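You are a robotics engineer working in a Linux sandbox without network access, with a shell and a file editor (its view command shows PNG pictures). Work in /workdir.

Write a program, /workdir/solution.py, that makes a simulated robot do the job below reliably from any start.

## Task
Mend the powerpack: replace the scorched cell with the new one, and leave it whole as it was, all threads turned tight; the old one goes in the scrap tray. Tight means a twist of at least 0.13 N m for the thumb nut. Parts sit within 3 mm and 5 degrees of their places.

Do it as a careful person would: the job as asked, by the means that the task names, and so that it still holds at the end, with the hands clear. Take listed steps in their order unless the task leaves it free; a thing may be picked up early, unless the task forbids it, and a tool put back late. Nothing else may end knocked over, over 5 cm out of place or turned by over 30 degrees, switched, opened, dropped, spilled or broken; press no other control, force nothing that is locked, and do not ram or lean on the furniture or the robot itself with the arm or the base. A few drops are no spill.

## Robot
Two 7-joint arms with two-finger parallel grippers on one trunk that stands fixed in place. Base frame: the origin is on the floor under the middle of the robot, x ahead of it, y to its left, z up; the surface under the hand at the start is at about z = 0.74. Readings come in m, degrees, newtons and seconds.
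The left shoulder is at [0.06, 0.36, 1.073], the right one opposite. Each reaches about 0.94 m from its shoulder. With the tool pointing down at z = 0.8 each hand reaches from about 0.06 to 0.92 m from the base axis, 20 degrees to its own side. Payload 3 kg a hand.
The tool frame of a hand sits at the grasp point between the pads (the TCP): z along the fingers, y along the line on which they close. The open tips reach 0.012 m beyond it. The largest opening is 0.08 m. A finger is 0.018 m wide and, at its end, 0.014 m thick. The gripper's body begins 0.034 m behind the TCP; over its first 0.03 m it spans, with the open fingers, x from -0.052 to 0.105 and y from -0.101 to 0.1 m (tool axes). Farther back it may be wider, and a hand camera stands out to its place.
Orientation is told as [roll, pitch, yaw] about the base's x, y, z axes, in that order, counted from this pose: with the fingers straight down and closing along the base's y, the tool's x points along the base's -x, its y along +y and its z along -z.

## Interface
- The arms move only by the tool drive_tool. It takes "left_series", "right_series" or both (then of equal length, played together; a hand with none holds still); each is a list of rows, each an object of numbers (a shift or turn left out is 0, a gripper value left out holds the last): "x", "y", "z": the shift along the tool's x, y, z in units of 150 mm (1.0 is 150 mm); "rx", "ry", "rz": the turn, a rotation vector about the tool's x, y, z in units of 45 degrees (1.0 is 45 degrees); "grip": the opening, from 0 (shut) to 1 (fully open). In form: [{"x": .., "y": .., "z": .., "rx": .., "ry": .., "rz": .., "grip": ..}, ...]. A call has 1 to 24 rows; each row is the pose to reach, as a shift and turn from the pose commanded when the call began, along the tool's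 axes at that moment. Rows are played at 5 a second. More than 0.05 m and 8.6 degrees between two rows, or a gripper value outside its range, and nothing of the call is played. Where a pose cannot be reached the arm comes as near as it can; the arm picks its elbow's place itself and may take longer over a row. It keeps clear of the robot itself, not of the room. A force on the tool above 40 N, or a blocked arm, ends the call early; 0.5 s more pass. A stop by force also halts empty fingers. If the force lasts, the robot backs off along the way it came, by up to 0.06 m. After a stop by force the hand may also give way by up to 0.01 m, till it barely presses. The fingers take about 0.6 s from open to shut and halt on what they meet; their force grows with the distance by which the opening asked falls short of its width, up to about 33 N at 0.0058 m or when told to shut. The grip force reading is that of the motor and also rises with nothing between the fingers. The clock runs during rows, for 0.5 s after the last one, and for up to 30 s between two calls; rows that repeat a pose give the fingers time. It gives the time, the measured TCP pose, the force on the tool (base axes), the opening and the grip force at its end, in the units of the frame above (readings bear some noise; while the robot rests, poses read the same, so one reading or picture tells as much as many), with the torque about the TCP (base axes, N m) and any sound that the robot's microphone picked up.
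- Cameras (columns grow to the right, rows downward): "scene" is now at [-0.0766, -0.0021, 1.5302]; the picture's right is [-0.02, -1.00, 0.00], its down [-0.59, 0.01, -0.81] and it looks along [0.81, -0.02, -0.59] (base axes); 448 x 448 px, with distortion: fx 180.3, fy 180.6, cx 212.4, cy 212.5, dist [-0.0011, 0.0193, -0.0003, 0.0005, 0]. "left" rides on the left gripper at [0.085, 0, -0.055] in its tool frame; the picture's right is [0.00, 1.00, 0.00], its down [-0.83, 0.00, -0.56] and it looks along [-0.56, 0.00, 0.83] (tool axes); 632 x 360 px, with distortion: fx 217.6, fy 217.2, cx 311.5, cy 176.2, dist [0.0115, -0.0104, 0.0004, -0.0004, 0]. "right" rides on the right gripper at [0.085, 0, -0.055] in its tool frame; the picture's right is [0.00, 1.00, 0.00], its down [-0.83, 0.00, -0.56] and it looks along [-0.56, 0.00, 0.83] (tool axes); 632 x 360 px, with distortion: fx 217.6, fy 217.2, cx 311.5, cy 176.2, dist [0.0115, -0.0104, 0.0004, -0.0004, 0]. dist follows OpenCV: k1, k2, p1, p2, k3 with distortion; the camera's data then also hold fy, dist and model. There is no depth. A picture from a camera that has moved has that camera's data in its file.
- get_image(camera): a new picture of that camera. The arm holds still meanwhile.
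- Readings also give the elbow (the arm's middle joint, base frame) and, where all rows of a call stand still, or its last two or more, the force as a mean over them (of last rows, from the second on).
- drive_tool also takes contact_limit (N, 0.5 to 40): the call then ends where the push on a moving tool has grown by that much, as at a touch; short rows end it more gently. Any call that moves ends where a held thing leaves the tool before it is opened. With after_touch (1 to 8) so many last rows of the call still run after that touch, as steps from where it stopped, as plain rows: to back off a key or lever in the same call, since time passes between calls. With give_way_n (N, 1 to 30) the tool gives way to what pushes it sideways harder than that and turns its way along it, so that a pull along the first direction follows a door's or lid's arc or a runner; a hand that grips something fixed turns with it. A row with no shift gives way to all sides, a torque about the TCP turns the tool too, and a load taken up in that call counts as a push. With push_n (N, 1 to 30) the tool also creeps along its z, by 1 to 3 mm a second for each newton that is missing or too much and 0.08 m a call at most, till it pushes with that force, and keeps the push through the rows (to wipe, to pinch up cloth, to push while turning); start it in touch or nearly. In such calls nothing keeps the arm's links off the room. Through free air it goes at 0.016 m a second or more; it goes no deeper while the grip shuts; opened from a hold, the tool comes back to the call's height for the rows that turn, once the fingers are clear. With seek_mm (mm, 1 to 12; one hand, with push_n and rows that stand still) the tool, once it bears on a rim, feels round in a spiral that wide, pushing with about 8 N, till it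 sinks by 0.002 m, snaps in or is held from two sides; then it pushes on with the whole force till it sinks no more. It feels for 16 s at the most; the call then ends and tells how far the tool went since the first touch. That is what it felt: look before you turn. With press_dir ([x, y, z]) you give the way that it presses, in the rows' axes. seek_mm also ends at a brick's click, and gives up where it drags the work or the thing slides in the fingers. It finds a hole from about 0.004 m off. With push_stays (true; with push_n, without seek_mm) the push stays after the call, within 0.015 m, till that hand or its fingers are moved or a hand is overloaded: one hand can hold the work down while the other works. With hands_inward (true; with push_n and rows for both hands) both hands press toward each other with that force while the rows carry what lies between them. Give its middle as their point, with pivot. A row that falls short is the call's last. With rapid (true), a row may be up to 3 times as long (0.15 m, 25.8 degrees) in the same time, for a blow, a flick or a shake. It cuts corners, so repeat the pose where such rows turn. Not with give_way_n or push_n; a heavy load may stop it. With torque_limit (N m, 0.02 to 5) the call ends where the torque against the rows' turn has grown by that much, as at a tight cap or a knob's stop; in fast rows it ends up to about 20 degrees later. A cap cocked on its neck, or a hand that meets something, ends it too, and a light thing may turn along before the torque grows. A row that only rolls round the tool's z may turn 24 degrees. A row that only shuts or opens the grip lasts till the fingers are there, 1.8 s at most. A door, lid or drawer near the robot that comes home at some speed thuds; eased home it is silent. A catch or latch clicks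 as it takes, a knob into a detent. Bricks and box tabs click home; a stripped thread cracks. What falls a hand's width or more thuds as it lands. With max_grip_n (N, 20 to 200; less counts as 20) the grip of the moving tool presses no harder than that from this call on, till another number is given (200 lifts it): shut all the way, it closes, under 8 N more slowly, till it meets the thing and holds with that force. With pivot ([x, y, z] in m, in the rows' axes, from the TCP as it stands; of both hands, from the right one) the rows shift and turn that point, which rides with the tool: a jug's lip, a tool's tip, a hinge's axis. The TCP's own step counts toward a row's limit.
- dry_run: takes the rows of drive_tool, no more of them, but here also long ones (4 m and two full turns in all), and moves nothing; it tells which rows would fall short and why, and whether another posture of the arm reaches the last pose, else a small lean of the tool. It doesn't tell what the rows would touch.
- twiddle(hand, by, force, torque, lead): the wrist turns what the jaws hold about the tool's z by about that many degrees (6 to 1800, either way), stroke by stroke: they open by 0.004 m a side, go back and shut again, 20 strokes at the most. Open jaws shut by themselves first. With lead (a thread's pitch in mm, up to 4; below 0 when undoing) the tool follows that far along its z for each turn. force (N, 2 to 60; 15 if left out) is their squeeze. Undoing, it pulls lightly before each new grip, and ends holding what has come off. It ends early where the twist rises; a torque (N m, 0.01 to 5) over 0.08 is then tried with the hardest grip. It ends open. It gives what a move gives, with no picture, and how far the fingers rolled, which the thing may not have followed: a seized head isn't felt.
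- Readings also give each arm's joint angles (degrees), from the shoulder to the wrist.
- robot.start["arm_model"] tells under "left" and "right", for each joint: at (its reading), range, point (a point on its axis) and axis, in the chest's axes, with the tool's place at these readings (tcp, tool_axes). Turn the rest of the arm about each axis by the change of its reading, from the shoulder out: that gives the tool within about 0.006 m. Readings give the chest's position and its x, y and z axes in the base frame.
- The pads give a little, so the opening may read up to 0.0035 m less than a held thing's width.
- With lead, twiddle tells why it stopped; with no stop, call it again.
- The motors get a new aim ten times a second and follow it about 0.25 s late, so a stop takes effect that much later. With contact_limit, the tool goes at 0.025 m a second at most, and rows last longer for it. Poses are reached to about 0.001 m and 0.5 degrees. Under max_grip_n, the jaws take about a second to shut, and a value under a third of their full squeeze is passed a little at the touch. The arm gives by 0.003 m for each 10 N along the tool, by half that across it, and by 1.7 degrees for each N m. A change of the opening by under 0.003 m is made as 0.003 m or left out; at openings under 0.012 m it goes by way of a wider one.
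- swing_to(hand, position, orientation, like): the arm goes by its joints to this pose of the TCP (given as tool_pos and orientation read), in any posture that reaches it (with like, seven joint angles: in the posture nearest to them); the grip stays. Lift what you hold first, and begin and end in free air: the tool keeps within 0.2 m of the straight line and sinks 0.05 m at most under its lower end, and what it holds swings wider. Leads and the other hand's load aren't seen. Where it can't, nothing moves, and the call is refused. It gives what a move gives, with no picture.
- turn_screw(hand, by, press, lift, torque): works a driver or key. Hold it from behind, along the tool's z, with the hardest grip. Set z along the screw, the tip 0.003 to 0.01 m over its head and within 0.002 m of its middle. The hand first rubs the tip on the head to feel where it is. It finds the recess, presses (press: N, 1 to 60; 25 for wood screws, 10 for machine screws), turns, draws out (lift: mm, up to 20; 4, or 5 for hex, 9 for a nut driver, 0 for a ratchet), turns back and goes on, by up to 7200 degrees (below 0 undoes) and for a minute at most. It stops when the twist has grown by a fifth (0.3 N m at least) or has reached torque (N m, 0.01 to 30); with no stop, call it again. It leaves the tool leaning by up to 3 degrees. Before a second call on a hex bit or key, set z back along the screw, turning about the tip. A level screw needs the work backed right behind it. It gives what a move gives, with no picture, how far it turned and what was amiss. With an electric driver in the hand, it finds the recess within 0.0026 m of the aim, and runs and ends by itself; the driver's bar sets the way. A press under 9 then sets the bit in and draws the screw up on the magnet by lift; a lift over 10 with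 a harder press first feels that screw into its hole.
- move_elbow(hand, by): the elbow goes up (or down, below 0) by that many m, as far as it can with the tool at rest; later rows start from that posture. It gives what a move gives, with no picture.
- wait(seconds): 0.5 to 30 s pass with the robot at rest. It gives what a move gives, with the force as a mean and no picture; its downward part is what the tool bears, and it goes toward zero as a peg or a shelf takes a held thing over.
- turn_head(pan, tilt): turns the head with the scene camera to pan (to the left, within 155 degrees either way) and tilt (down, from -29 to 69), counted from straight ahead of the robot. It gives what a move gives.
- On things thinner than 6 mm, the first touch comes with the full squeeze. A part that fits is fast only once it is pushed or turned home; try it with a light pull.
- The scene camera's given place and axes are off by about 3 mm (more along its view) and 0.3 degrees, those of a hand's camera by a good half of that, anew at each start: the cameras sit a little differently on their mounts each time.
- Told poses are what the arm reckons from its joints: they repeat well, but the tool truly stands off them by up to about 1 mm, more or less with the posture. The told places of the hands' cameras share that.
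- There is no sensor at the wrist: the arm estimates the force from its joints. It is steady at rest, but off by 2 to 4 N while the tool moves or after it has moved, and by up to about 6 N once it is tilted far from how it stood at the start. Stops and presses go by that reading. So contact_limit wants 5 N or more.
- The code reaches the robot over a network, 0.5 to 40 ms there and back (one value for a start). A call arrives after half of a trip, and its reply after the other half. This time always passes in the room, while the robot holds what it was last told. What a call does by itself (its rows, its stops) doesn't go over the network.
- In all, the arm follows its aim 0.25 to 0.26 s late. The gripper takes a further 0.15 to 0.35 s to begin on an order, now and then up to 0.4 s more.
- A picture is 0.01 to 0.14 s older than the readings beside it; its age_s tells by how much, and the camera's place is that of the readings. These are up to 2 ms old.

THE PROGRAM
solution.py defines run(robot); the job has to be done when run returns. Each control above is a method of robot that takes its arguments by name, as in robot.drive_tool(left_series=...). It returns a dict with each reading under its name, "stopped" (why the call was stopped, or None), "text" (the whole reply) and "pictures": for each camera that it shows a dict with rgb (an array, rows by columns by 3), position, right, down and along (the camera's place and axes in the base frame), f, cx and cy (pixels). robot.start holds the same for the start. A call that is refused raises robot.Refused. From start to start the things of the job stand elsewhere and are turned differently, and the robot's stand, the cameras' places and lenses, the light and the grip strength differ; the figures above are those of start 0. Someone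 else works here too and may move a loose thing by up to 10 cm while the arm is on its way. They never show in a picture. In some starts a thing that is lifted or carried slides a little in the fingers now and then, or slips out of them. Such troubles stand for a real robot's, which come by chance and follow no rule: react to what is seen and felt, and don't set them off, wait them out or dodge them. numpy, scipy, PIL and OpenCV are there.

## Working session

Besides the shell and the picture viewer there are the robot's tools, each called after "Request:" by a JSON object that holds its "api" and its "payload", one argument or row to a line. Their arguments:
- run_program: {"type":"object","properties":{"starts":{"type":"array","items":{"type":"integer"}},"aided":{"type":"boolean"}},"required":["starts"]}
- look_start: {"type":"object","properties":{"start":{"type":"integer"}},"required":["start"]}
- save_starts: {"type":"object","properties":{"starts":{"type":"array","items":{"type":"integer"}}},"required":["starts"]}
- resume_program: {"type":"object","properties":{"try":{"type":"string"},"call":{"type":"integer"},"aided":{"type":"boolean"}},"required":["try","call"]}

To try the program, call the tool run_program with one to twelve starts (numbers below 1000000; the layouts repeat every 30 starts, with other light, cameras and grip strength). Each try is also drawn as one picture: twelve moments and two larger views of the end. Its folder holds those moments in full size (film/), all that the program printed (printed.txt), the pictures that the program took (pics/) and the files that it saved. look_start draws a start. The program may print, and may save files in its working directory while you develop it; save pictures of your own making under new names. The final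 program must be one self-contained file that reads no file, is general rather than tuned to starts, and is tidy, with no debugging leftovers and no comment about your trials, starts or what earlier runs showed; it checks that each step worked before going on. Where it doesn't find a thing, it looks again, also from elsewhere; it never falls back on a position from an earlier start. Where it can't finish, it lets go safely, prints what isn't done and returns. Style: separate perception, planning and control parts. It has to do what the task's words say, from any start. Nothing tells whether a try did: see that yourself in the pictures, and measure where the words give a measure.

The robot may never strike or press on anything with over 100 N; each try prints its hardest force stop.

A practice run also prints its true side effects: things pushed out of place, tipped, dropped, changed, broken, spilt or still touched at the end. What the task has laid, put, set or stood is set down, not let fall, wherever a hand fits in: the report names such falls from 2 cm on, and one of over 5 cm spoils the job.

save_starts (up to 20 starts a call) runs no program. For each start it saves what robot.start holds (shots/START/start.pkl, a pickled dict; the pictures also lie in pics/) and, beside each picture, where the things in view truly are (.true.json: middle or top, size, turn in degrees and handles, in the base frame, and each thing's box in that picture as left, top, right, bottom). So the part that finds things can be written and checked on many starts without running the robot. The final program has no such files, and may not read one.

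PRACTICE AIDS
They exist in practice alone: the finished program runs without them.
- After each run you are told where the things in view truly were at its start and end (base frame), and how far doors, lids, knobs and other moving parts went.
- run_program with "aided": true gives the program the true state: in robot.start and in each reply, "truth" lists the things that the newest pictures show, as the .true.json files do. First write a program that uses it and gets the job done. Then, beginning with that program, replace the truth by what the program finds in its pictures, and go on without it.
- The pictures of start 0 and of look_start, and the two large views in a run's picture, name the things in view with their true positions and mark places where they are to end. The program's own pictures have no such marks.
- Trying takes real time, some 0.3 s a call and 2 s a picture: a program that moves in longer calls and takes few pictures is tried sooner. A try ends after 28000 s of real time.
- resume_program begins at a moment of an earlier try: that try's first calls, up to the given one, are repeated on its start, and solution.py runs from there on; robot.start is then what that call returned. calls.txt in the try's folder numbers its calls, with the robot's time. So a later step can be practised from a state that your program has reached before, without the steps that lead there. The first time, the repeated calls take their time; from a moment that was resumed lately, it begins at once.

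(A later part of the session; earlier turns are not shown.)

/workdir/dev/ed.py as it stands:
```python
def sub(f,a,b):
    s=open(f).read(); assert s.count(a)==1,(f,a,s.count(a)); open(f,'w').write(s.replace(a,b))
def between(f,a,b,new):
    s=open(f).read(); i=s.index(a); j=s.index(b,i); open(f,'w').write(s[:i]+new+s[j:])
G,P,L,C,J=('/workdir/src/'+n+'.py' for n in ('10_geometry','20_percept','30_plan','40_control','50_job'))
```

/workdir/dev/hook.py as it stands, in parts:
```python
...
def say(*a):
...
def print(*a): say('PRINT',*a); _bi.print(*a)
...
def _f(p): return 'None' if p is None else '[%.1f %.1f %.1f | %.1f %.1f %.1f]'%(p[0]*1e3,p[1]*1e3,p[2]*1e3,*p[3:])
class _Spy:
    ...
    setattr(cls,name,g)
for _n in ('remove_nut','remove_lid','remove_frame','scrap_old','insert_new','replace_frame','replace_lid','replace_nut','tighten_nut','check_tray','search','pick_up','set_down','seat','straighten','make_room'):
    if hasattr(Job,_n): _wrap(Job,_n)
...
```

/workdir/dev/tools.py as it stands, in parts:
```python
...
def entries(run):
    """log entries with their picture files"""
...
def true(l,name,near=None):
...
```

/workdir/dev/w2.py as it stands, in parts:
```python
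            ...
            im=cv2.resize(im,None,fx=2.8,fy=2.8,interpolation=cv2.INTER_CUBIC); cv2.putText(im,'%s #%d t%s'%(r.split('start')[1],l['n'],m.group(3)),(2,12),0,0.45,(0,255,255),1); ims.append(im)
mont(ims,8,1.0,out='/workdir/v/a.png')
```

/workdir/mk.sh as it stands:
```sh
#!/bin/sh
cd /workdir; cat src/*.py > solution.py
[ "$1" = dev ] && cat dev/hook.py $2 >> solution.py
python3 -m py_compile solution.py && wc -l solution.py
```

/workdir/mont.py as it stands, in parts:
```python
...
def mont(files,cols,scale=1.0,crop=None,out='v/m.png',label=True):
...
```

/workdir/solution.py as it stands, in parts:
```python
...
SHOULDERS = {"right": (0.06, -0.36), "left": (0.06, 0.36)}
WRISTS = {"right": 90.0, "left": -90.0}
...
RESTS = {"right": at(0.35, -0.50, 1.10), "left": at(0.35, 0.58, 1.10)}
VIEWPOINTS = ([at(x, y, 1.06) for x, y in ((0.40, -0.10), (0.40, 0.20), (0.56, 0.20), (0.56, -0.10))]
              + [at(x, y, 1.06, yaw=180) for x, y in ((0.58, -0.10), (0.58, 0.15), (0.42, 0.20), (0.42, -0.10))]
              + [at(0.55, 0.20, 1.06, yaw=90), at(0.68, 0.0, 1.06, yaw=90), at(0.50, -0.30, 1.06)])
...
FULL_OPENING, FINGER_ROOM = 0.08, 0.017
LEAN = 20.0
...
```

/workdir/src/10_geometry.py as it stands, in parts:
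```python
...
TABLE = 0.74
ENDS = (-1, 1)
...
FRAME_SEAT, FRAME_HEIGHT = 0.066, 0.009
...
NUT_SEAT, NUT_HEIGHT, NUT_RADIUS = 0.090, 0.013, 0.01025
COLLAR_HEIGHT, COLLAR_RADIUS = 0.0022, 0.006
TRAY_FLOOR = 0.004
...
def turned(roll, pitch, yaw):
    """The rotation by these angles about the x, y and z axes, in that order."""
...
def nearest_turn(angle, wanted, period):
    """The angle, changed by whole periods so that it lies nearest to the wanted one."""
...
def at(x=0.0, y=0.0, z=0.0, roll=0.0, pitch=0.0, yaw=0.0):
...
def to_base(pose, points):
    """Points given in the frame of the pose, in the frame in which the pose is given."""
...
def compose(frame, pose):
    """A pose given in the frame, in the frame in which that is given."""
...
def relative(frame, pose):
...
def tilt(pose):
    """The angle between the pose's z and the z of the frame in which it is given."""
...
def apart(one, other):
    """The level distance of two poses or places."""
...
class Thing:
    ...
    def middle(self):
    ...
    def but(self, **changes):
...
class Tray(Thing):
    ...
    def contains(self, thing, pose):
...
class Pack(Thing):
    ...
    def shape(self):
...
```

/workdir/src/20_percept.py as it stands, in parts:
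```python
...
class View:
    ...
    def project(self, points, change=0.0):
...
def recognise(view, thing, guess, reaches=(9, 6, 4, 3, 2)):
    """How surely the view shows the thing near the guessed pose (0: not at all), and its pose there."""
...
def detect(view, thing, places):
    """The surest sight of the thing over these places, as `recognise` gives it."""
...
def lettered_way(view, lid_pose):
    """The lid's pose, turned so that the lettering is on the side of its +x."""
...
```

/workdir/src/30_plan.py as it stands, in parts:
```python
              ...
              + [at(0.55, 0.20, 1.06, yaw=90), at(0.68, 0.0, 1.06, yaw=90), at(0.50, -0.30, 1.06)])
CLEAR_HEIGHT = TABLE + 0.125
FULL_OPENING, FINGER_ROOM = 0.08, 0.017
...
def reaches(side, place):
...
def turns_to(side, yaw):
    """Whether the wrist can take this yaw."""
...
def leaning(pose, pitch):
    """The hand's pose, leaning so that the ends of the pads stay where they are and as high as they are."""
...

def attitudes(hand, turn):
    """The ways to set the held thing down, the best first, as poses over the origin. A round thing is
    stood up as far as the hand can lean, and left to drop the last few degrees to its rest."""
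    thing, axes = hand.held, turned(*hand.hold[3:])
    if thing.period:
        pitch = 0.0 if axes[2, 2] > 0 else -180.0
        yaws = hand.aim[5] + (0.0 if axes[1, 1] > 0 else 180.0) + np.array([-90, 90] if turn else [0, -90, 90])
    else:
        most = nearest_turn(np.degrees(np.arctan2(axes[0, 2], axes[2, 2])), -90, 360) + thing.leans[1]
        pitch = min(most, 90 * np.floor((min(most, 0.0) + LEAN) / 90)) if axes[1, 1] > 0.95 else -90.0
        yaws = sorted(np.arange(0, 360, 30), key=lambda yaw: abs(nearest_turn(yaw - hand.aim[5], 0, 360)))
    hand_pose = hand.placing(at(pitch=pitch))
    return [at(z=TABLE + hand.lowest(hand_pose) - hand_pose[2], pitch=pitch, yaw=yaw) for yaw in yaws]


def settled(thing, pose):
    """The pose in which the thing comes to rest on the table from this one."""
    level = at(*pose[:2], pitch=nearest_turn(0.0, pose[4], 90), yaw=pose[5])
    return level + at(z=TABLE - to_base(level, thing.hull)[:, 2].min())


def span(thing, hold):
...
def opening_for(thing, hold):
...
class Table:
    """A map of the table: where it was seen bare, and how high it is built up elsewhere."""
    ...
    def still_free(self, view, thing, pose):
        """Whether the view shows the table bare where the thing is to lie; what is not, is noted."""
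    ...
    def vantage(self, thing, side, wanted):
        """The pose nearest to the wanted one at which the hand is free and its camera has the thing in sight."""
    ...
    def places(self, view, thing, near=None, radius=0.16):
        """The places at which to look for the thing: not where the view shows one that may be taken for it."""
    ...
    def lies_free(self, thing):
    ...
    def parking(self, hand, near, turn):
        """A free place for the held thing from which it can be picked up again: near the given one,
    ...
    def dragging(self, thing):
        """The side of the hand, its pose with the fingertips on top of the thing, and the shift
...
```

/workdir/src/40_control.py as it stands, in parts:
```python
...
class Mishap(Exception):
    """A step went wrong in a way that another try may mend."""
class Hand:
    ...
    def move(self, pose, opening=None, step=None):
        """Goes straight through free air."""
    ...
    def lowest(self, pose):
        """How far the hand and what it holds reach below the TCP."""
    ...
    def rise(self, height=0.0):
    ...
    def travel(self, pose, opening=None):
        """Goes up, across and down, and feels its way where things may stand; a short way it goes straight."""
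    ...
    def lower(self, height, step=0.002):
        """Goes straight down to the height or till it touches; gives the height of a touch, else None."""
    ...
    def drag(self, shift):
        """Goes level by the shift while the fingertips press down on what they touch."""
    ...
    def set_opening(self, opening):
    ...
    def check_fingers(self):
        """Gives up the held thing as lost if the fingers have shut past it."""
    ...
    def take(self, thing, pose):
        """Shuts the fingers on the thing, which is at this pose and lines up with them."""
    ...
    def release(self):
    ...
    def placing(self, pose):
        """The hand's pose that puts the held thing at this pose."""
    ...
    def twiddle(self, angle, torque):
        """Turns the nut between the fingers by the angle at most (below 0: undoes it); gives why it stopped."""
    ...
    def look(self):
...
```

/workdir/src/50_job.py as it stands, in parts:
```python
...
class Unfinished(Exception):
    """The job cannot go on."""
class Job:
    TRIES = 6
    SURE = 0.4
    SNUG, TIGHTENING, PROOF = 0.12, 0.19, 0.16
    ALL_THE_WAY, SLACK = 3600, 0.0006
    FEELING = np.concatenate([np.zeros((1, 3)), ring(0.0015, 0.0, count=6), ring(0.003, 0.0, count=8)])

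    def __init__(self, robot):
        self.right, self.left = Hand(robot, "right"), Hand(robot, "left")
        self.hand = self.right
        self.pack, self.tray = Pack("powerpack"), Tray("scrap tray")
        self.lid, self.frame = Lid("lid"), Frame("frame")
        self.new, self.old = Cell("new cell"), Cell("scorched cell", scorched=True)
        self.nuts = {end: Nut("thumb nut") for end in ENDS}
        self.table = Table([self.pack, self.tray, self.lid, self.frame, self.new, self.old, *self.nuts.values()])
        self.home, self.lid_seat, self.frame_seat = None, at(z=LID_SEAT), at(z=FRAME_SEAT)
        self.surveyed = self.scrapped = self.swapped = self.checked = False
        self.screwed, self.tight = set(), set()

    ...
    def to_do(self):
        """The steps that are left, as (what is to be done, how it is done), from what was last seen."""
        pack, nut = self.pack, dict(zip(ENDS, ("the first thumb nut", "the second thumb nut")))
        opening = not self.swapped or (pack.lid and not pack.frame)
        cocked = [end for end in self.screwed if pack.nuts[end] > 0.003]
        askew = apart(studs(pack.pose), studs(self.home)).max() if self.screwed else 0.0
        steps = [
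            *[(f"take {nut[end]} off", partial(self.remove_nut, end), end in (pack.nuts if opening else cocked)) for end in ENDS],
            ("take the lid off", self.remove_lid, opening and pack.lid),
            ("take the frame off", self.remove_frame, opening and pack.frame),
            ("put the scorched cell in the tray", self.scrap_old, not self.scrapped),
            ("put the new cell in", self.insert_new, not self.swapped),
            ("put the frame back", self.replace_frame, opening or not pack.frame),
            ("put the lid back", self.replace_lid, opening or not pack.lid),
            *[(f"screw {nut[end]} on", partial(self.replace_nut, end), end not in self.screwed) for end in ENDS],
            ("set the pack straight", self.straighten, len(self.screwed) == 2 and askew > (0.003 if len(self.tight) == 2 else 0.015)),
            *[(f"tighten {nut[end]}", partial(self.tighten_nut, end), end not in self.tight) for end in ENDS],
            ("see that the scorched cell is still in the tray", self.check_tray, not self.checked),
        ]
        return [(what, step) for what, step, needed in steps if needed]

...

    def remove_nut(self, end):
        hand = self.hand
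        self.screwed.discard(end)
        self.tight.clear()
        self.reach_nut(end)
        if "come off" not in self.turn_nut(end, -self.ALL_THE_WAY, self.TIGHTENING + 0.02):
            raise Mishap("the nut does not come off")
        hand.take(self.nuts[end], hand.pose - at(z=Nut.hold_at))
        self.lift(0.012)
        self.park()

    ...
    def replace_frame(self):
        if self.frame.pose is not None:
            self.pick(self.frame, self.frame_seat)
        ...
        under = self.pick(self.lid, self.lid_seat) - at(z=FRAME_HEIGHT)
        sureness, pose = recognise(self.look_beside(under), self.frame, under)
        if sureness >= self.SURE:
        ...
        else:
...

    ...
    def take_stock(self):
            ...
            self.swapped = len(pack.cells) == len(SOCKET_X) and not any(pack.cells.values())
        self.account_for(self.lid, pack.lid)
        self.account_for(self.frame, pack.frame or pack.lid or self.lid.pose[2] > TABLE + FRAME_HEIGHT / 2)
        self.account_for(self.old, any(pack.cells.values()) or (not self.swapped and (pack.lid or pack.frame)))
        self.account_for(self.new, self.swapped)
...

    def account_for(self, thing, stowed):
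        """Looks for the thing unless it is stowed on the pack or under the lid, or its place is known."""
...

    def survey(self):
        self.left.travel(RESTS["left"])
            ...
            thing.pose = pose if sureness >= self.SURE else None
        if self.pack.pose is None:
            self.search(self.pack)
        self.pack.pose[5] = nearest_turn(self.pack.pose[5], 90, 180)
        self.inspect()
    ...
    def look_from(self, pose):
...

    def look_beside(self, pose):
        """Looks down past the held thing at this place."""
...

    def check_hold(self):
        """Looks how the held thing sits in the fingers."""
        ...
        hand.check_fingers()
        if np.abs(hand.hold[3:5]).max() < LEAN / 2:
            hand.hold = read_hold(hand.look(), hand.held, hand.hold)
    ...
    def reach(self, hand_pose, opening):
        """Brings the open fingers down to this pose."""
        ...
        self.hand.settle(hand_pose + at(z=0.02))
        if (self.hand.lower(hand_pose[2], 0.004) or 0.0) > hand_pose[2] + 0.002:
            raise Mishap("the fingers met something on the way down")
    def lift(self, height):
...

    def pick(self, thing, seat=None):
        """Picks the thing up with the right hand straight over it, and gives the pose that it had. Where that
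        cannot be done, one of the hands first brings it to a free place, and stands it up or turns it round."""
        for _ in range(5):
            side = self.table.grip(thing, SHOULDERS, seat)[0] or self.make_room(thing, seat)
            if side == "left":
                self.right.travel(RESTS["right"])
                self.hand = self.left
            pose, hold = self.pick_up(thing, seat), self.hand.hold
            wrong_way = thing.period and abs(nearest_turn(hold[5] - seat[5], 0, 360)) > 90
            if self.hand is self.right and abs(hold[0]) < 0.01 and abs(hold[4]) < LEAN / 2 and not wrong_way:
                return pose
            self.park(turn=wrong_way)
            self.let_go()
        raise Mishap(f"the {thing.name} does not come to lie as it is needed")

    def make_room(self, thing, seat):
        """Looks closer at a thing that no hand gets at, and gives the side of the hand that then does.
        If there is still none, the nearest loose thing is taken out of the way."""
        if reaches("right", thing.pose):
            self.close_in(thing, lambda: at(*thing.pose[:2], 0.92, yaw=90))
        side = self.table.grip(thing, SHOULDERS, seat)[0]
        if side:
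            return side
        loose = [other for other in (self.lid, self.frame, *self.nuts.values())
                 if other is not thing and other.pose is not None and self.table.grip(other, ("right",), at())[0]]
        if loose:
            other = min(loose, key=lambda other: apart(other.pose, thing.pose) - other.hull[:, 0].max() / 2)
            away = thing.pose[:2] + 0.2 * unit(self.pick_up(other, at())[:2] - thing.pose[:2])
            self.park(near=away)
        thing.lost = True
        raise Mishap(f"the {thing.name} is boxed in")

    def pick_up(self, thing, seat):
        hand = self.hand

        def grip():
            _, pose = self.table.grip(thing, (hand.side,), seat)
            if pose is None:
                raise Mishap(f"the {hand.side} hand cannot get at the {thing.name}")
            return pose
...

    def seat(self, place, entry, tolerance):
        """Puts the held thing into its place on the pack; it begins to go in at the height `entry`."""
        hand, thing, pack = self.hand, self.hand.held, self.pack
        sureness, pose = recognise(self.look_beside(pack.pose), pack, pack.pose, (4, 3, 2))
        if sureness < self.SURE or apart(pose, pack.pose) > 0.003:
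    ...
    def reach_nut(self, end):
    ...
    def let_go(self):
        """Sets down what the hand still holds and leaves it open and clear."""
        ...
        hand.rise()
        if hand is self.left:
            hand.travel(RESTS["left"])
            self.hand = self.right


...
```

```bash
cd /workdir/dev && cat > f2.py <<'E'
from ed import *
between(L,"def attitudes(hand, turn):","def settled(",'''def attitudes(hand, turn):
    """The ways to set the held thing down, the best first, as poses over the origin. A round thing is
    stood up as far as the hand can lean, and left to tip the last few degrees by itself."""
    thing, axes = hand.held, turned(*hand.hold[3:])

    def resting(pitch):
        hand_pose = hand.placing(at(pitch=pitch))
        return at(z=TABLE + hand.lowest(hand_pose) - hand_pose[2], pitch=pitch)

    if thing.period:
        pitch = 0.0 if axes[2, 2] > 0 else -180.0
        yaws = hand.aim[5] + (0.0 if axes[1, 1] > 0 else 180.0) + np.array([-90, 90] if turn else [0, -90, 90])
    else:
        most = nearest_turn(np.degrees(np.arctan2(axes[0, 2], axes[2, 2])), -90, 360) + thing.leans[1]
        pitches = [min(most, rest) for rest in (0.0, -90.0, -180.0) if axes[1, 1] > 0.95 and most > rest - 17]
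        pitch = next((pitch for pitch in pitches if thing.but(pose=resting(pitch)).floor < TABLE + 0.005), -90.0)
        yaws = sorted(np.arange(0, 360, 30), key=lambda yaw: abs(nearest_turn(yaw - hand.aim[5], 0, 360)))
    return [resting(pitch) + at(yaw=yaw) for yaw in yaws]


''')
sub(L,"CLEAR_HEIGHT = TABLE","MEETING = at(0.42, 0.0, 1.0, pitch=-80.0)\nCLEAR_HEIGHT = TABLE")
sub(J,"    TRIES = 6\n","    TRIES = 8\n")
sub(J,'''        self.table = Table([self.pack, self.tray, self.lid, self.frame, self.new, self.old, *self.nuts.values()])
''','''        self.loose = [self.lid, self.frame, self.new, self.old, *self.nuts.values()]
        self.table = Table([self.pack, self.tray, *self.loose])
''')
sub(J,'''        steps = [
''','''        fallen = [thing for thing in self.loose if thing.strayed and not thing.lost and thing.pose is not None]
        steps = [
            *[(f"put the {thing.name} on a free place", partial(self.clear_away, thing), self.in_the_way(thing))
              for thing in sorted(fallen, key=lambda thing: -thing.middle[2])],
            *[(f"find the {thing.name}", partial(self.find, thing), thing.lost) for thing in (self.tray, *self.loose)],
''')
sub(J,'''    def remove_nut(self, end):
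        hand = self.hand
        self.screwed.discard(end)
        self.tight.clear()
        self.reach_nut(end)
''','''    def in_the_way(self, thing):
        scrapped = thing is self.old and self.tray.pose is not None and self.tray.contains(thing, thing.pose)
        return not scrapped and not self.table.lies_free(thing)

    def clear_away(self, thing):
        self.pick_up(thing, at())
        self.park()

    def remove_nut(self, end):
        """A nut that lies loose on its stud is first given its thread, or undoing it would drag the pack round."""
        hand = self.hand
        self.screwed.discard(end)
        self.tight.clear()
        self.reach_nut(end)
        if self.pack.nuts[end] > 0.003:
            hand.twiddle(180, self.SNUG)
''')
sub(J,"self.look_beside(under)","self.look_beside(under, self.pack.pose)")
between(J,"        self.account_for(self.lid, pack.lid)","        self.account_for(self.old",'''        self.account_for(self.lid, pack.lid)
        self.account_for(self.frame, pack.frame or pack.lid or (self.frame.pose is None and self.lid_is_raised()))
''')
between(J,"    def account_for(","    def survey(",'''    def lid_is_raised(self):
        """Whether the lid lies as high as it does on the frame."""
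        return not self.lid.lost and tilt(self.lid.pose) < 5 and abs(self.lid.pose[2] - TABLE - FRAME_HEIGHT) < 0.003

    def account_for(self, thing, stowed):
        """Looks for the thing unless it is stowed on the pack or under the lid, or its place is known."""
        if stowed:
            thing.pose, thing.lost = None, False
        elif thing.pose is None or thing.lost:
            thing.strayed = thing.strayed or thing is not self.tray and (thing.pose is not None or thing is not self.new)
            if self.search(thing) and thing.strayed and reaches("right", thing.pose):
                self.look_over(thing)

''')
sub(J,'''        if self.pack.pose is None:
            self.search(self.pack)
''','''        if self.pack.pose is None:
            self.find(self.pack)
''')
between(J,"    def look_beside(","    def check_hold(",'''    def look_beside(self, pose, toward):
        """Looks down past the held thing at this pose, from its side toward the given place."""
        hand = self.hand
        yaw = pose[5] if turns_to(hand.side, pose[5]) else pose[5] + 180
        aside = 0.13 if hand.held.period else 0.09
        sides = [compose(at(*pose[:2], TABLE, yaw=yaw), at(0.0, aside * side, 0.15 + hand.lowest(at()))) for side in ENDS]
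        return self.look_from(min(sides, key=lambda side: (not reaches(hand.side, side), apart(side, toward))))

    def look_over(self, thing):
        """Looks at the thing from close by."""
        hand = self.hand
        self.close_in(thing, lambda: self.table.vantage(
            thing, hand.side, at(*thing.middle[:2], thing.middle[2] + (0.11 if thing.period else 0.08), yaw=hand.aim[5])))

    def sight(self, thing, view, near=None):
        """Takes the thing's pose from the view; tells whether that shows it."""
        sights = (detect(view, thing, self.table.places(view, thing, near, radius)) for radius in (0.03, 0.16)[near is None:])
        pose = next((pose for sureness, pose in sights if sureness >= self.SURE), None)
        if pose is None:
            return False
        if not thing.period and self.tray.pose is not None and self.tray.contains(thing, pose):
            pose = recognise(view, thing, pose + at(z=TRAY_FLOOR))[1]
        if thing.period and thing.pose is not None and not pose[3:5].any():
            pose[5] = nearest_turn(pose[5], thing.pose[5], thing.period)
        thing.pose, thing.lost = pose, False
        return True

    def search(self, thing):
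        """Looks for the thing from one viewpoint after the other, the nearest to its last place first;
        tells whether it was found."""
        last, viewpoints = self.pack.pose if thing.pose is None else thing.pose, VIEWPOINTS
        if last is not None:
            close = [at(*last[:2], 0.96, yaw=yaw) for yaw in (90, 0, 180) if thing.strayed and reaches("right", last)]
            viewpoints = close + sorted(VIEWPOINTS, key=lambda pose: apart(to_base(pose, [0.03, 0.0, 0.0]), last))
        thing.lost = True
        return any(self.sight(thing, self.look_from(viewpoint)) for viewpoint in viewpoints)

    def find(self, thing):
        if not self.search(thing):
            raise Unfinished(f"the {thing.name} is not to be seen")

    def close_in(self, thing, viewpoint):
        """Looks at the thing from the viewpoint for its pose, till it is seen where it was expected;
        from higher up if it does not show from there although it has not moved."""
        higher = 0.0
        for _ in range(5):
            expected, view = thing.but(), self.look_from(viewpoint() + at(z=higher))
            if self.sight(thing, view, expected.middle):
                if apart(thing.middle, expected.middle) < 0.012 and abs(tilt(thing.pose) - tilt(expected.pose)) < 45:
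                    return view
                continue
            thing.strayed = thing in self.loose
            if self.hand is self.left or not self.search(thing):
                break
            higher += 0.025 * (apart(thing.middle, expected.middle) < 0.012)
        thing.lost = True
        raise Mishap(f"the {thing.name} is not seen in one place")

''')
sub(J,"        if np.abs(hand.hold[3:5]).max() < LEAN / 2:","        if tilt(hand.hold) < LEAN / 2:")
sub(J,"> hand_pose[2] + 0.002:","> hand_pose[2] + 0.005:")
between(J,"    def pick(self","    def seat(self",'''    def pick(self, thing, seat=None):
        """Picks the thing up with the right hand straight over it, and gives the pose that it had. Where that
        cannot be done, it is first brought to a free place, and stood up, turned over or turned round."""
        for _ in range(8):
            pose, hold = self.pick_up(thing, seat), self.hand.hold
            central = abs(hold[0]) < 0.01
            wrong_way = thing.period and tilt(hold) < 90 and abs(nearest_turn(hold[5] - seat[5], 0, 360)) > 90
            if self.hand is self.right and central and tilt(hold) < LEAN / 2 and not wrong_way:
                return pose
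            if thing.period and central and tilt(hold) > 180 - LEAN / 2:
                self.hand_across()
            self.park(turn=wrong_way)
            self.let_go()
        raise Mishap(f"the {thing.name} does not come to lie as it is needed")

    def use(self, side):
        """Works on with this hand; the other one goes out of its way."""
        if side != self.hand.side:
            self.hand.travel(RESTS[self.hand.side])
            self.hand = self.left if side == "left" else self.right

    def pick_up(self, thing, seat):
        """Picks the thing up with the hand that gets at it best, and gives the pose that it had.
        One that has fallen where it cannot be gripped is dragged out for the next try."""

        def grip(sides):
            side, pose = self.table.grip(thing, sides, seat)
            if side is None:
                self.drag_out(thing)
                raise Mishap(f"the {thing.name} lay where the fingers could not grip it")
            return side, pose

        self.use(grip(SHOULDERS)[0])
        hand = self.hand
        view = self.close_in(thing, lambda: self.table.vantage(
            thing, hand.side, grip([hand.side])[1] + at(z=0.09 if thing.period else 0.06)))
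        if thing is self.lid and tilt(thing.pose) < 45:
            thing.pose = lettered_way(view, thing.pose)
        pose, hand_pose = thing.pose, grip([hand.side])[1]
        try:
            self.reach(hand_pose, opening_for(thing, relative(hand_pose, pose)))
            hand.take(thing, pose)
        except Mishap:
            if thing.strayed:
                self.drag_out(thing)
            raise
        self.lift(0.012)
        return pose

    def drag_out(self, thing):
        """Presses the shut fingers on the thing and draws it a little way toward the open table."""
        side, pose, shift = self.table.dragging(thing)
        thing.lost = True
        if side is None or thing.floor > TABLE + 0.02:
            return
        self.use(side)
        self.hand.travel(pose + at(z=0.02), 0.0)
        if self.hand.lower(TABLE + 0.018, 0.003):
            self.hand.drag(shift)
            thing.pose = thing.pose + shift
        self.lift(0.02)

    def hand_across(self):
        """Passes the held thing to the other hand, which grips it from the far side and so has it turned over."""
        giver, thing = self.hand, self.hand.held
        taker = self.left if giver is self.right else self.right
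        giver.travel(MEETING + at(yaw=WRISTS[giver.side]))
        pose = compose(giver.pose, giver.hold)
        hand_pose = at(*to_base(pose, [0.0, 0.0, thing.hold_at - 0.002]) - (0.0, 0.0, 0.035), pitch=MEETING[4], yaw=WRISTS[taker.side])
        taker.travel(compose(hand_pose, at(z=0.06)), thing.width + FINGER_ROOM)
        try:
            taker.move(hand_pose, step=0.01)
            giver.check_fingers()
            taker.take(thing, pose)
            giver.release()
            self.hand, giver = taker, giver
        finally:
            idle = giver if self.hand is taker else taker
            idle.move(compose(idle.aim, at(z=0.06)), step=0.01)
            idle.travel(RESTS[idle.side])
        taker.travel(at(*MEETING[:2], MEETING[2] - 0.05, pitch=LEAN, yaw=WRISTS[taker.side]))

    def park(self, turn=False):
        """Sets the held thing down on a free place by the pack; with `turn`, a quarter turn further."""
        hand, thing = self.hand, self.hand.held
        hand.rise()
        view = self.look()
        for _ in range(12):
            place = self.table.parking(hand, self.pack.pose - at(x=0.14), turn)
            if place is None:
                break
            if self.table.still_free(view, thing, place):
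                self.set_down(place)
                self.look_over(thing)
                thing.strayed = tilt(thing.pose) > 5
                return
        raise Unfinished(f"there is no free place for the {thing.name}")

    def set_down(self, pose):
        hand, thing = self.hand, self.hand.held
        hand.travel(hand.placing(pose) + at(z=0.04))
        self.check_hold()
        hand_pose = hand.placing(pose)
        hand.travel(hand_pose + at(z=0.02))
        over = (hand.lower(hand_pose[2] - 0.008) or hand_pose[2]) - hand_pose[2]
        if over > 0.014:
            raise Mishap(f"something is in the way of the {thing.name}")
        hand.release()
        on_frame = thing is self.lid and self.frame.pose is None and abs(over - FRAME_HEIGHT) < 0.003
        thing.pose = settled(thing, pose) + at(z=FRAME_HEIGHT * on_frame)
        self.lift(0.03)

''')
sub(J,"self.look_beside(pack.pose)","self.look_beside(pack.pose, hand.pose)")
sub(J,'''        if hand is self.left:
            hand.travel(RESTS["left"])
            self.hand = self.right
''','''        self.use("right")
''')
sub(J,"            self.hand, giver = taker, giver\n","            self.hand = taker\n")
sub('/workdir/dev/hook.py',"'straighten','make_room')","'straighten','drag_out','hand_across','clear_away')")
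E
python3 f2.py; cd ..; cat > dev/x_turn.py <<'E'

def _photos(job,nut,tag):
    for yaw,up in ((90,0.07),(0,0.07),(180,0.09),(45,0.12),(135,0.22)):
        job.look_from(at(*nut.middle[:2],TABLE+0.01+up,yaw=yaw))
        t=true_nut(job,nut)
    say('STATE',tag,'believed',_f(nut.pose),'true',t)
def true_nut(job,nut):
    c=[x for x in job.hand.robot.truth if x['name']=='thumb nut']; x=min(c,key=lambda x:apart(x['centre'],nut.middle)); return x['centre'],x['tilt'],x['yaw']
def _quarter(job,nut):
    hand=job.hand; side,hp=job.table.grip(nut,('right',),None); say('grip',_f(hp))
    job.reach(hp,opening_for(nut,relative(hp,nut.pose))); hand.take(nut,nut.pose); job.lift(0.012); hand.rise()
    place=job.table.parking(hand,job.pack.pose-at(x=0.14),False); say('place',_f(place),'hand',_f(hand.placing(place))); job.set_down(place)
def run(robot):
    job=Job(_Spy(robot)); job.survey(); job.account_for(job.tray,False); job.account_for(job.new,False)
    for nut in job.nuts.values(): job.account_for(nut,False)
    for nut in job.nuts.values():
        p=nut.pose; nut.pose=at(p[0],p[1],TABLE+NUT_HEIGHT,0,-180,0)
        for k in range(4):
            _quarter(job,nut); _photos(job,nut,k)
            c=true_nut(job,nut)[0]; nut.pose[:2]+=np.array(c[:2])-nut.middle[:2]
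            if tilt(nut.pose)<5: break
E
./mk.sh dev dev/x_turn.py
```

```text
1717 solution.py
```

Request:
{"api": "resume_program", "payload": {
  "try": "037_start8",
  "call": 102,
  "aided": true
}}

```text
start 8: the program crashed; ended at 807 s after 160 calls; force stops 0; side effects: none; picture: runs/039_start8/film.png
truly, at the start (base frame, m): contact lid middle [0.563, 0.055, 0.822], turned -90.0 degrees; battery cell middle [0.563, 0.089, 0.781], turned -90.0 degrees; battery cell middle [0.563, 0.066, 0.781], turned -90.0 degrees; new cell middle [0.62, 0.14, 0.773], turned -51.0 degrees; battery cell middle [0.563, 0.021, 0.781], turned -90.0 degrees; thumb nut middle [0.563, 0.118, 0.836], turned -90.0 degrees; thumb nut middle [0.563, -0.008, 0.836], turned -90.0 degrees; scorched cell middle [0.563, 0.044, 0.781], turned -90.0 degrees; scrap tray top [0.593, -0.102, 0.744], turned 178.0 degrees; swab tube middle [0.47, -0.194, 0.785], turned -90.0 degrees; scrap tray middle [0.593, -0.102, 0.752], turned 178.0 degrees; lens fluid bottle middle [0.48, -0.247, 0.774], turned -90.0 degrees; cleaning caddy middle [0.483, -0.272, 0.752], turned -90.0 degrees; powerpack base middle [0.563, 0.055, 0.79], turned -90.0 degrees; red lens brush middle [0.38, -0.212, 0.788], turned -90.0 degrees; cell stand middle [0.563, 0.205, 0.751], turned -90.0 degrees
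truly, at the end (base frame, m): cell frame middle [0.56, 0.056, 0.81], turned -90.0 degrees; contact lid middle [0.56, 0.056, 0.822], turned -90.0 degrees; battery cell middle [0.56, 0.09, 0.781], turned -90.0 degrees; battery cell middle [0.56, 0.067, 0.781], turned -90.0 degrees; new cell middle [0.62, 0.14, 0.773], turned -51.0 degrees; battery cell middle [0.56, 0.022, 0.781], turned -90.0 degrees; thumb nut middle [0.451, -0.091, 0.746], turned 27.0 degrees; thumb nut middle [0.419, 0.061, 0.746], turned -136.0 degrees; scorched cell middle [0.56, 0.045, 0.781], turned -90.0 degrees; scrap tray top [0.593, -0.102, 0.744], turned 178.0 degrees; powerpack base middle [0.56, 0.056, 0.79], turned -90.0 degrees; scrap tray middle [0.593, -0.102, 0.752], turned 178.0 degrees; air blower middle [0.385, -0.277, 0.798], turned -90.0 degrees; cell stand middle [0.563, 0.205, 0.751], turned -90.0 degrees; cleaning caddy middle [0.483, -0.272, 0.752], turned -90.0 degrees; putty pot middle [0.475, -0.317, 0.769], turned -90.0 degrees
Traceback (most recent call last):
  File "solution.py", line 1715, in run
    _quarter(job,nut); _photos(job,nut,k)
    ~~~~~~~~^^^^^^^^^
  File "solution.py", line 1707, in _quarter
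    job.reach(hp,opening_for(nut,relative(hp,nut.pose))); hand.take(nut,nut.pose); job.lift(0.012); hand.rise()
                                                          ~~~~~~~~~^^^^^^^^^^^^^^
  File "solution.py", line 1676, in g
    r=f(self,*a,**k)
  File "solution.py", line 1070, in take
    raise Mishap(f"the fingers did not get the {thing.name}")
<run_path>.Mishap: the fingers did not get the thumb nut
```

```bash
cd /workdir && cut -c1-220 runs/039_start8/trace.txt | head -70
```

```text
 549.5   #14 pack [558.7 57.1 740.0 | 0.0 0.0 90.4] lid {} true [0.56, 0.056, 0.79] yaw -90.0 tilt 0
 567.7   mount [-0.4 1.2 -1.8 | -0.1 0.1 0.1] seat [0.0 0.0 75.0 | 0.0 -0.0 -0.0]
 567.7 #27 search thumb nut
 572.2   #30 sight thumb nut True [502.7 -15.9 740.0 | 0.0 0.0 0.0] true [0.502, -0.015, 0.746] yaw 101.0 tilt 180
 578.6   #34 sight thumb nut True [500.5 -16.8 740.0 | 0.0 0.0 0.0] true [0.502, -0.015, 0.746] yaw 101.0 tilt 180
 578.6 #34 search thumb nut
 582.3   #37 sight thumb nut True [512.5 118.1 740.0 | 0.0 0.0 0.0] true [0.512, 0.12, 0.746] yaw 105.0 tilt 180
 590.1   #41 sight thumb nut True [509.2 119.9 740.0 | 0.0 0.0 0.0] true [0.512, 0.12, 0.746] yaw 105.0 tilt 180
 590.1 grip [498.1 -17.4 756.4 | 0.0 -30.0 15.0]
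 602.3   #48 take r 0.0198 [0.5 -0.0 -4.6 | 180.0 -29.9 180.0] hand -30 15
 605.3 place [420.0 60.0 753.3 | 0.0 -105.1 90.0] hand [420.0 62.9 756.9 | 0.0 45.0 90.0]
 605.3 #50 set_down [420.0 60.0 753.3 | 0.0 -105.1 90.0]
 618.2   #55 touch 9.4 over 748.9 [419.8 63.0 758.3 | -0.1 45.1 90.1]
 657.3 STATE 0 believed [420.0 60.0 750.2 | 0.0 -90.0 90.0] true ([0.412, 0.057, 0.75], 90, 179.0)
 657.3 grip [412.0 53.4 756.4 | 0.0 -30.0 90.0]
 669.6   #84 take r 0.0196 [6.0 0.0 -10.7 | 0.0 -59.9 -0.0] hand -30 90
 672.6 place [420.0 60.0 743.0 | 0.0 -14.9 90.0] hand [420.0 63.3 754.8 | -0.0 45.0 90.0]
 672.6 #86 set_down [420.0 60.0 743.0 | 0.0 -14.9 90.0]
 685.8   #92 touch 8.2 over 746.8 [419.7 63.8 755.0 | 0.1 44.9 90.2]
 724.0 STATE 1 believed [420.0 60.0 740.0 | 0.0 0.0 90.0] true ([0.419, 0.061, 0.746], 0, -136.0)
 724.0 grip [506.1 120.8 756.5 | 0.0 40.0 165.0]
 737.9   #123 take r 0.0196 [-1.0 -0.0 -5.5 | 180.0 39.8 180.0] hand 40 165
 741.0 place [424.0 -16.0 753.0 | 0.0 -180.0 90.0] hand [424.0 -11.7 756.6 | -0.0 39.8 90.0]
 741.0 #125 set_down [424.0 -16.0 753.0 | 0.0 -180.0 90.0]
 753.3   #130 touch 7.8 over 748.6 [424.7 -11.4 756.4 | 0.0 40.0 90.1]
 792.2 STATE 0 believed [424.0 -16.0 753.0 | 0.0 -180.0 90.0] true ([0.425, -0.018, 0.746], 180, 30.0)
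 792.2 grip [423.8 -20.2 756.4 | 0.0 -30.0 60.0]
```

```bash
cd /workdir && tail -12 runs/039_start8/calls.txt; ls runs/039_start8 runs/039_start8/film; cd dev; cat > w4.py <<'E'
from tools import *
ims=[]
run=sys.argv[1]; a,b=int(sys.argv[2]),int(sys.argv[3])
for l in entries(run):
    if not a<=l['n']<=b: continue
    t=true(l,'thumb nut',l['pose']); v=view(l)
    if t is None: continue
    u=v.project(np.array([t['centre']]))[0].astype(int); im=cv2.copyMakeBorder(cv2.imread(l['file']),50,50,50,50,0)[u[1]+15:u[1]+85,u[0]+15:u[0]+85]
    if im.shape[:2]!=(70,70): continue
    im=cv2.resize(im,None,fx=4,fy=4,interpolation=cv2.INTER_CUBIC); cv2.putText(im,'#%d t%s y%d z%d'%(l['n'],t['tilt'],l['pose'][5],l['pose'][2]*1000),(2,12),0,0.45,(0,255,255),1); ims.append(im)
mont(ims,5,1.0,out='/workdir/v/a.png')
E
python3 w4.py 039_start8 56 160
```

```text
251 787.7 s drive_tool
252 787.7 s get_image
253 789.1 s drive_tool
254 792.2 s drive_tool
255 792.2 s get_image
256 795.2 s drive_tool
257 796.7 s drive_tool
258 801.0 s drive_tool
259 802.0 s drive_tool
260 803.9 s drive_tool
261 805.2 s drive_tool
262 806.5 s drive_tool
runs/039_start8:
calls.txt
film
film.png
log.json
pics
printed.txt
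solution.py
trace.txt

runs/039_start8/film:
00_519s.png
01_548s.png
02_579s.png
03_579s.png
04_609s.png
05_643s.png
06_677s.png
07_713s.png
08_752s.png
09_752s.png
10_792s.png
11_807s.png
```

View /workdir/v/a.png

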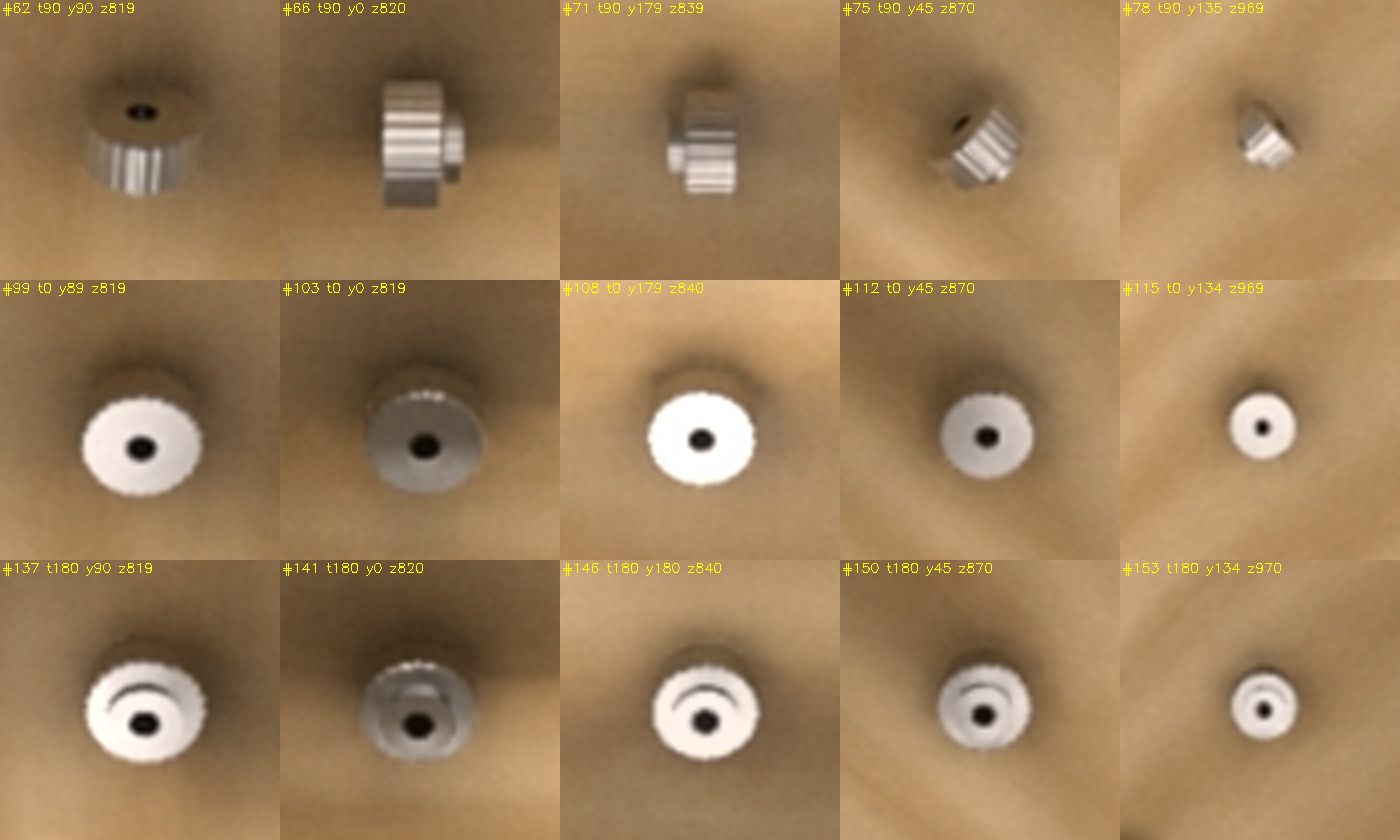

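```bash
cd /workdir && sed -i 's/COLLAR_HEIGHT, COLLAR_RADIUS = 0.0022, 0.006/COLLAR_HEIGHT, COLLAR_RADIUS = 0.0033, 0.0055/' src/10_geometry.py && cat > dev/x_grip.py <<'E'

def run(robot):
    job=Job(_Spy(robot)); hand=job.hand; c=np.array([0.502,-0.015,0.746]); tl=180
    for s,pitch in ((-0.003,-30),(-0.003,-30),(0,-30),(0,-30),(0.0025,-30),(0.0025,-30),(0.0025,-30),(0.004,-30),(0.004,-30),(0.006,-30),(0.006,-30)):
        yaw=15
        hp=leaning(at(c[0],c[1],TABLE+0.0135,yaw=yaw),pitch); hp[:2]=c[:2]-s*turned(0,0,yaw)[:2,0]
        job.reach(hp,0.0375); z=hand.pose.copy(); hand.set_opening(0.0); g=hand.gap; job.lift(0.012); g2=hand.gap
        hand.move(hp+at(x=-0.004,z=0.004)); hand.lower(hp[2]-0.002); hand.set_opening(0.0375); job.lift(0.03); job.look_from(at(c[0],c[1],0.88,yaw=15))
        x=min([x for x in hand.robot.truth if x['name']=='thumb nut'],key=lambda x:apart(x['centre'],c)); say('s',s,_f(z),'gap',g,g2,'after',x['centre'],x['tilt'])
        c=np.array(x['centre'])
        if x['tilt']!=180: break
E
./mk.sh dev dev/x_grip.py
```

```text
1707 solution.py
```

Request:
{"api": "resume_program", "payload": {
  "try": "037_start8",
  "call": 102,
  "aided": true
}}

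```text
start 8: the program crashed; ended at 613 s after 62 calls; force stops 0; side effects: none; picture: runs/040_start8/film.png
truly, at the start (base frame, m): contact lid middle [0.563, 0.055, 0.822], turned -90.0 degrees; battery cell middle [0.563, 0.089, 0.781], turned -90.0 degrees; battery cell middle [0.563, 0.066, 0.781], turned -90.0 degrees; new cell middle [0.62, 0.14, 0.773], turned -51.0 degrees; battery cell middle [0.563, 0.021, 0.781], turned -90.0 degrees; thumb nut middle [0.563, 0.118, 0.836], turned -90.0 degrees; thumb nut middle [0.563, -0.008, 0.836], turned -90.0 degrees; scorched cell middle [0.563, 0.044, 0.781], turned -90.0 degrees; scrap tray top [0.593, -0.102, 0.744], turned 178.0 degrees; swab tube middle [0.47, -0.194, 0.785], turned -90.0 degrees; scrap tray middle [0.593, -0.102, 0.752], turned 178.0 degrees; lens fluid bottle middle [0.48, -0.247, 0.774], turned -90.0 degrees; cleaning caddy middle [0.483, -0.272, 0.752], turned -90.0 degrees; powerpack base middle [0.563, 0.055, 0.79], turned -90.0 degrees; red lens brush middle [0.38, -0.212, 0.788], turned -90.0 degrees; cell stand middle [0.563, 0.205, 0.751], turned -90.0 degrees
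truly, at the end (base frame, m): 
Traceback (most recent call last):
  File "solution.py", line 1705, in run
    x=min([x for x in hand.robot.truth if x['name']=='thumb nut'],key=lambda x:apart(x['centre'],c)); say('s',s,_f(z),'gap',g,g2,'after',x['centre'],x['tilt'])
ValueError: min() iterable argument is empty
```

```bash
cd /workdir && cut -c1-220 runs/040_start8/trace.txt | head -70
```

```text
 541.3   #13 touch 1.6 over 754.4 [500.5 -14.5 756.0 | -0.3 -29.9 15.1]
 547.2 s -0.003 [504.9 -13.6 756.3 | -0.3 -29.9 15.1] gap 0.0198 0.0198 after [0.497, -0.015, 0.746] 180
 570.2 s -0.003 [499.4 -13.8 756.4 | 0.1 -30.0 14.9] gap 0.0198 0.0198 after [0.494, -0.015, 0.746] 180
 591.5 s 0 [494.2 -15.6 756.5 | -0.1 -30.1 15.1] gap 0.0198 0.0198 after [0.49, -0.015, 0.746] 180
```

```bash
cd /workdir && tail -18 runs/040_start8/calls.txt; ls runs/040_start8/film; python3 - <<'E'
import cv2,glob
from mont import mont
fs=sorted(glob.glob('runs/040_start8/film/*.png'))[-3:]+sorted(glob.glob('runs/040_start8/pics/*right.png'))[-1:]
mont([cv2.imread(f) for f in fs],2,1.0,out='v/a.png')
E
```

```text
147 588.5 s drive_tool
148 589.8 s drive_tool
149 591.5 s drive_tool
150 591.5 s get_image
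151 593.3 s drive_tool
152 597.6 s drive_tool
153 598.6 s drive_tool
154 600.5 s drive_tool
155 601.6 s drive_tool
156 603.0 s drive_tool
157 603.9 s drive_tool
158 605.4 s drive_tool
159 606.5 s drive_tool
160 608.0 s drive_tool
161 610.0 s drive_tool
162 611.3 s drive_tool
163 613.0 s drive_tool
164 613.0 s get_image
00_519s.png
01_519s.png
02_547s.png
03_547s.png
04_547s.png
05_576s.png
06_576s.png
07_608s.png
08_608s.png
09_608s.png
10_613s.png
11_613s.png
```

View /workdir/v/a.png

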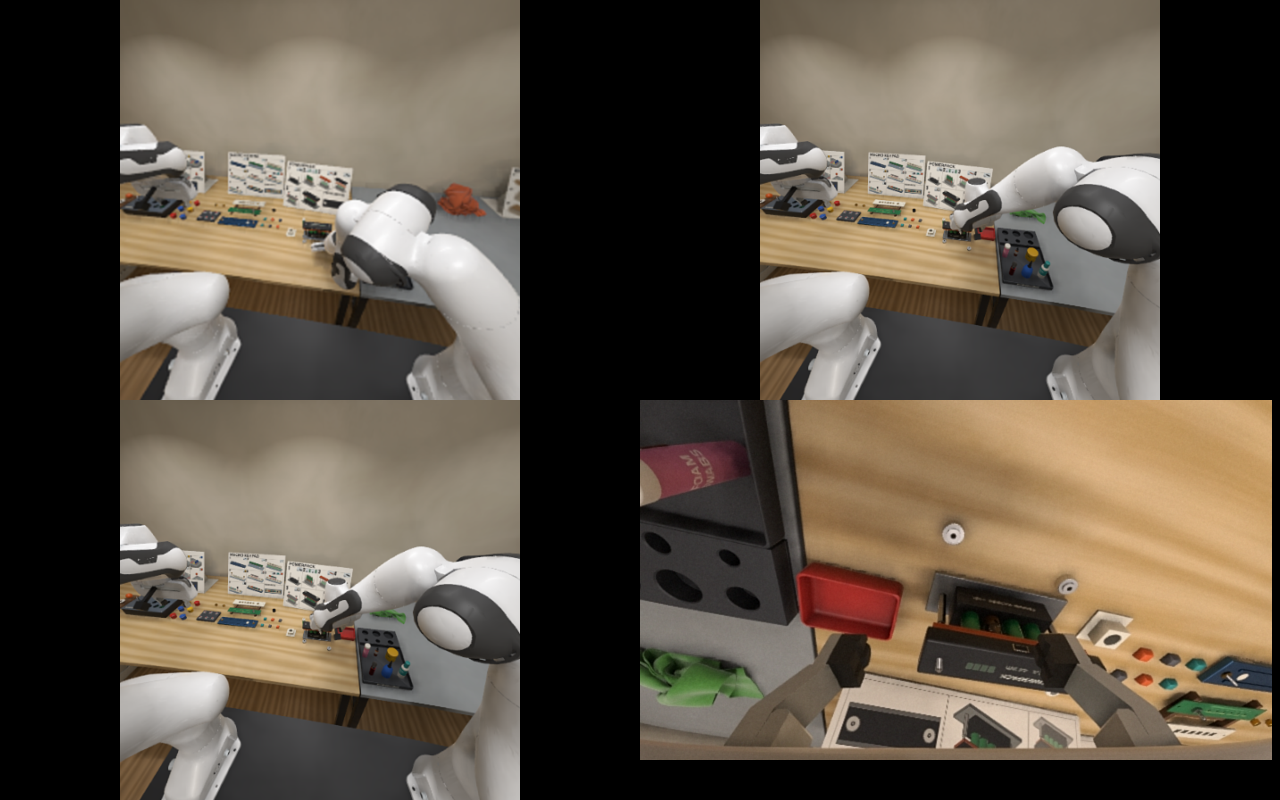

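```bash
cd /workdir && cat > dev/x_grip.py <<'E'

def run(robot):
    job=Job(_Spy(robot)); hand=job.hand; c=np.array([0.502,-0.015,0.746]); tl=180
    for s,pitch in ((0.0025,-30),(0.0025,-30),(0.0025,-30),(0.004,-30),(0.004,-30),(0.006,-30),(0.006,-30),(0.008,-30)):
        yaw=60
        hp=leaning(at(c[0],c[1],TABLE+0.0135,yaw=yaw),pitch); hp[:2]=c[:2]-s*turned(0,0,yaw)[:2,0]
        if c[0]>0.45: hp[5]=15; hp[:2]=c[:2]
        job.reach(hp,0.0375); z=hand.pose.copy(); hand.set_opening(0.0); g=hand.gap; job.lift(0.012); g2=hand.gap
        if c[0]>0.45: hand.move(at(0.425,-0.018,hand.aim[2],*hand.aim[3:]))
        hand.lower(hp[2]-0.002); hand.set_opening(0.0375); job.lift(0.03)
        for up in (0,0.02,0.1):
            job.look_from(at(*hand.aim[:2],0.88+up,yaw=60)); X=[x for x in hand.robot.truth if x['name']=='thumb nut' and x['centre'][1]<0.1]
            if X: break
        x=X[0]; say('s',s,_f(z),'gap',g,g2,'after',x['centre'],x['tilt'])
        c=np.array(x['centre'])
        if x['tilt']!=180: break
E
./mk.sh dev dev/x_grip.py
```

```text
1712 solution.py
```

Request:
{"api": "resume_program", "payload": {
  "try": "037_start8",
  "call": 102,
  "aided": true
}}

```text
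start 8: the program crashed; ended at 575 s after 37 calls; force stops 0; side effects: none; picture: runs/041_start8/film.png
truly, at the start (base frame, m): contact lid middle [0.563, 0.055, 0.822], turned -90.0 degrees; battery cell middle [0.563, 0.089, 0.781], turned -90.0 degrees; battery cell middle [0.563, 0.066, 0.781], turned -90.0 degrees; new cell middle [0.62, 0.14, 0.773], turned -51.0 degrees; battery cell middle [0.563, 0.021, 0.781], turned -90.0 degrees; thumb nut middle [0.563, 0.118, 0.836], turned -90.0 degrees; thumb nut middle [0.563, -0.008, 0.836], turned -90.0 degrees; scorched cell middle [0.563, 0.044, 0.781], turned -90.0 degrees; scrap tray top [0.593, -0.102, 0.744], turned 178.0 degrees; swab tube middle [0.47, -0.194, 0.785], turned -90.0 degrees; scrap tray middle [0.593, -0.102, 0.752], turned 178.0 degrees; lens fluid bottle middle [0.48, -0.247, 0.774], turned -90.0 degrees; cleaning caddy middle [0.483, -0.272, 0.752], turned -90.0 degrees; powerpack base middle [0.563, 0.055, 0.79], turned -90.0 degrees; red lens brush middle [0.38, -0.212, 0.788], turned -90.0 degrees; cell stand middle [0.563, 0.205, 0.751], turned -90.0 degrees
truly, at the end (base frame, m): 
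Traceback (most recent call last):
  File "solution.py", line 1710, in run
    x=X[0]; say('s',s,_f(z),'gap',g,g2,'after',x['centre'],x['tilt'])
      ~^^^
IndexError: list index out of range
```

```bash
cd /workdir && cut -c1-220 runs/041_start8/trace.txt | head -70
```

```text
 549.3 s 0.0025 [501.6 -15.0 755.9 | -0.2 -30.0 15.1] gap 0.0199 0.0199 after [0.426, -0.017, 0.746] 180
 566.3   #28 touch 1.6 over 754.4 [425.2 -19.1 756.0 | 0.1 -29.9 59.6]
```

```bash
cd /workdir && python3 - <<'E'
import cv2,glob,json
from mont import mont
fs=sorted(glob.glob('runs/041_start8/pics/*right.png'))[-4:]
print(fs)
for l in json.load(open('runs/041_start8/log.json')): print(l['n'],l['pose'],[t['name'] for t in l['truth']])
mont([cv2.imread(f) for f in fs],2,1.0,out='v/a.png')
E
ls runs/041_start8/pics | tail
```

```text
['runs/041_start8/pics/140_right.png', 'runs/041_start8/pics/155_right.png', 'runs/041_start8/pics/157_right.png', 'runs/041_start8/pics/159_right.png']
18 [0.4259, -0.0183, 0.8805, -0.1, -0.1, 59.9] ['cell frame', 'contact lid', 'battery cell', 'battery cell', 'new cell', 'battery cell', 'thumb nut', 'thumb nut', 'scorched cell', 'scrap tray', 'powerpack base', 'swab tube', 'red lens brush', 'scrap tray', 'lens fluid bottle', 'air blower']
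33 [0.4251, -0.0195, 0.8803, -0.2, -0.1, 60.0] []
35 [0.425, -0.0194, 0.9, -0.2, -0.1, 60.0] []
37 [0.4256, -0.0196, 0.9804, 0.1, 0.0, 60.0] []
121_right.json
121_right.png
140_right.json
140_right.png
155_right.json
155_right.png
157_right.json
157_right.png
159_right.json
159_right.png
```

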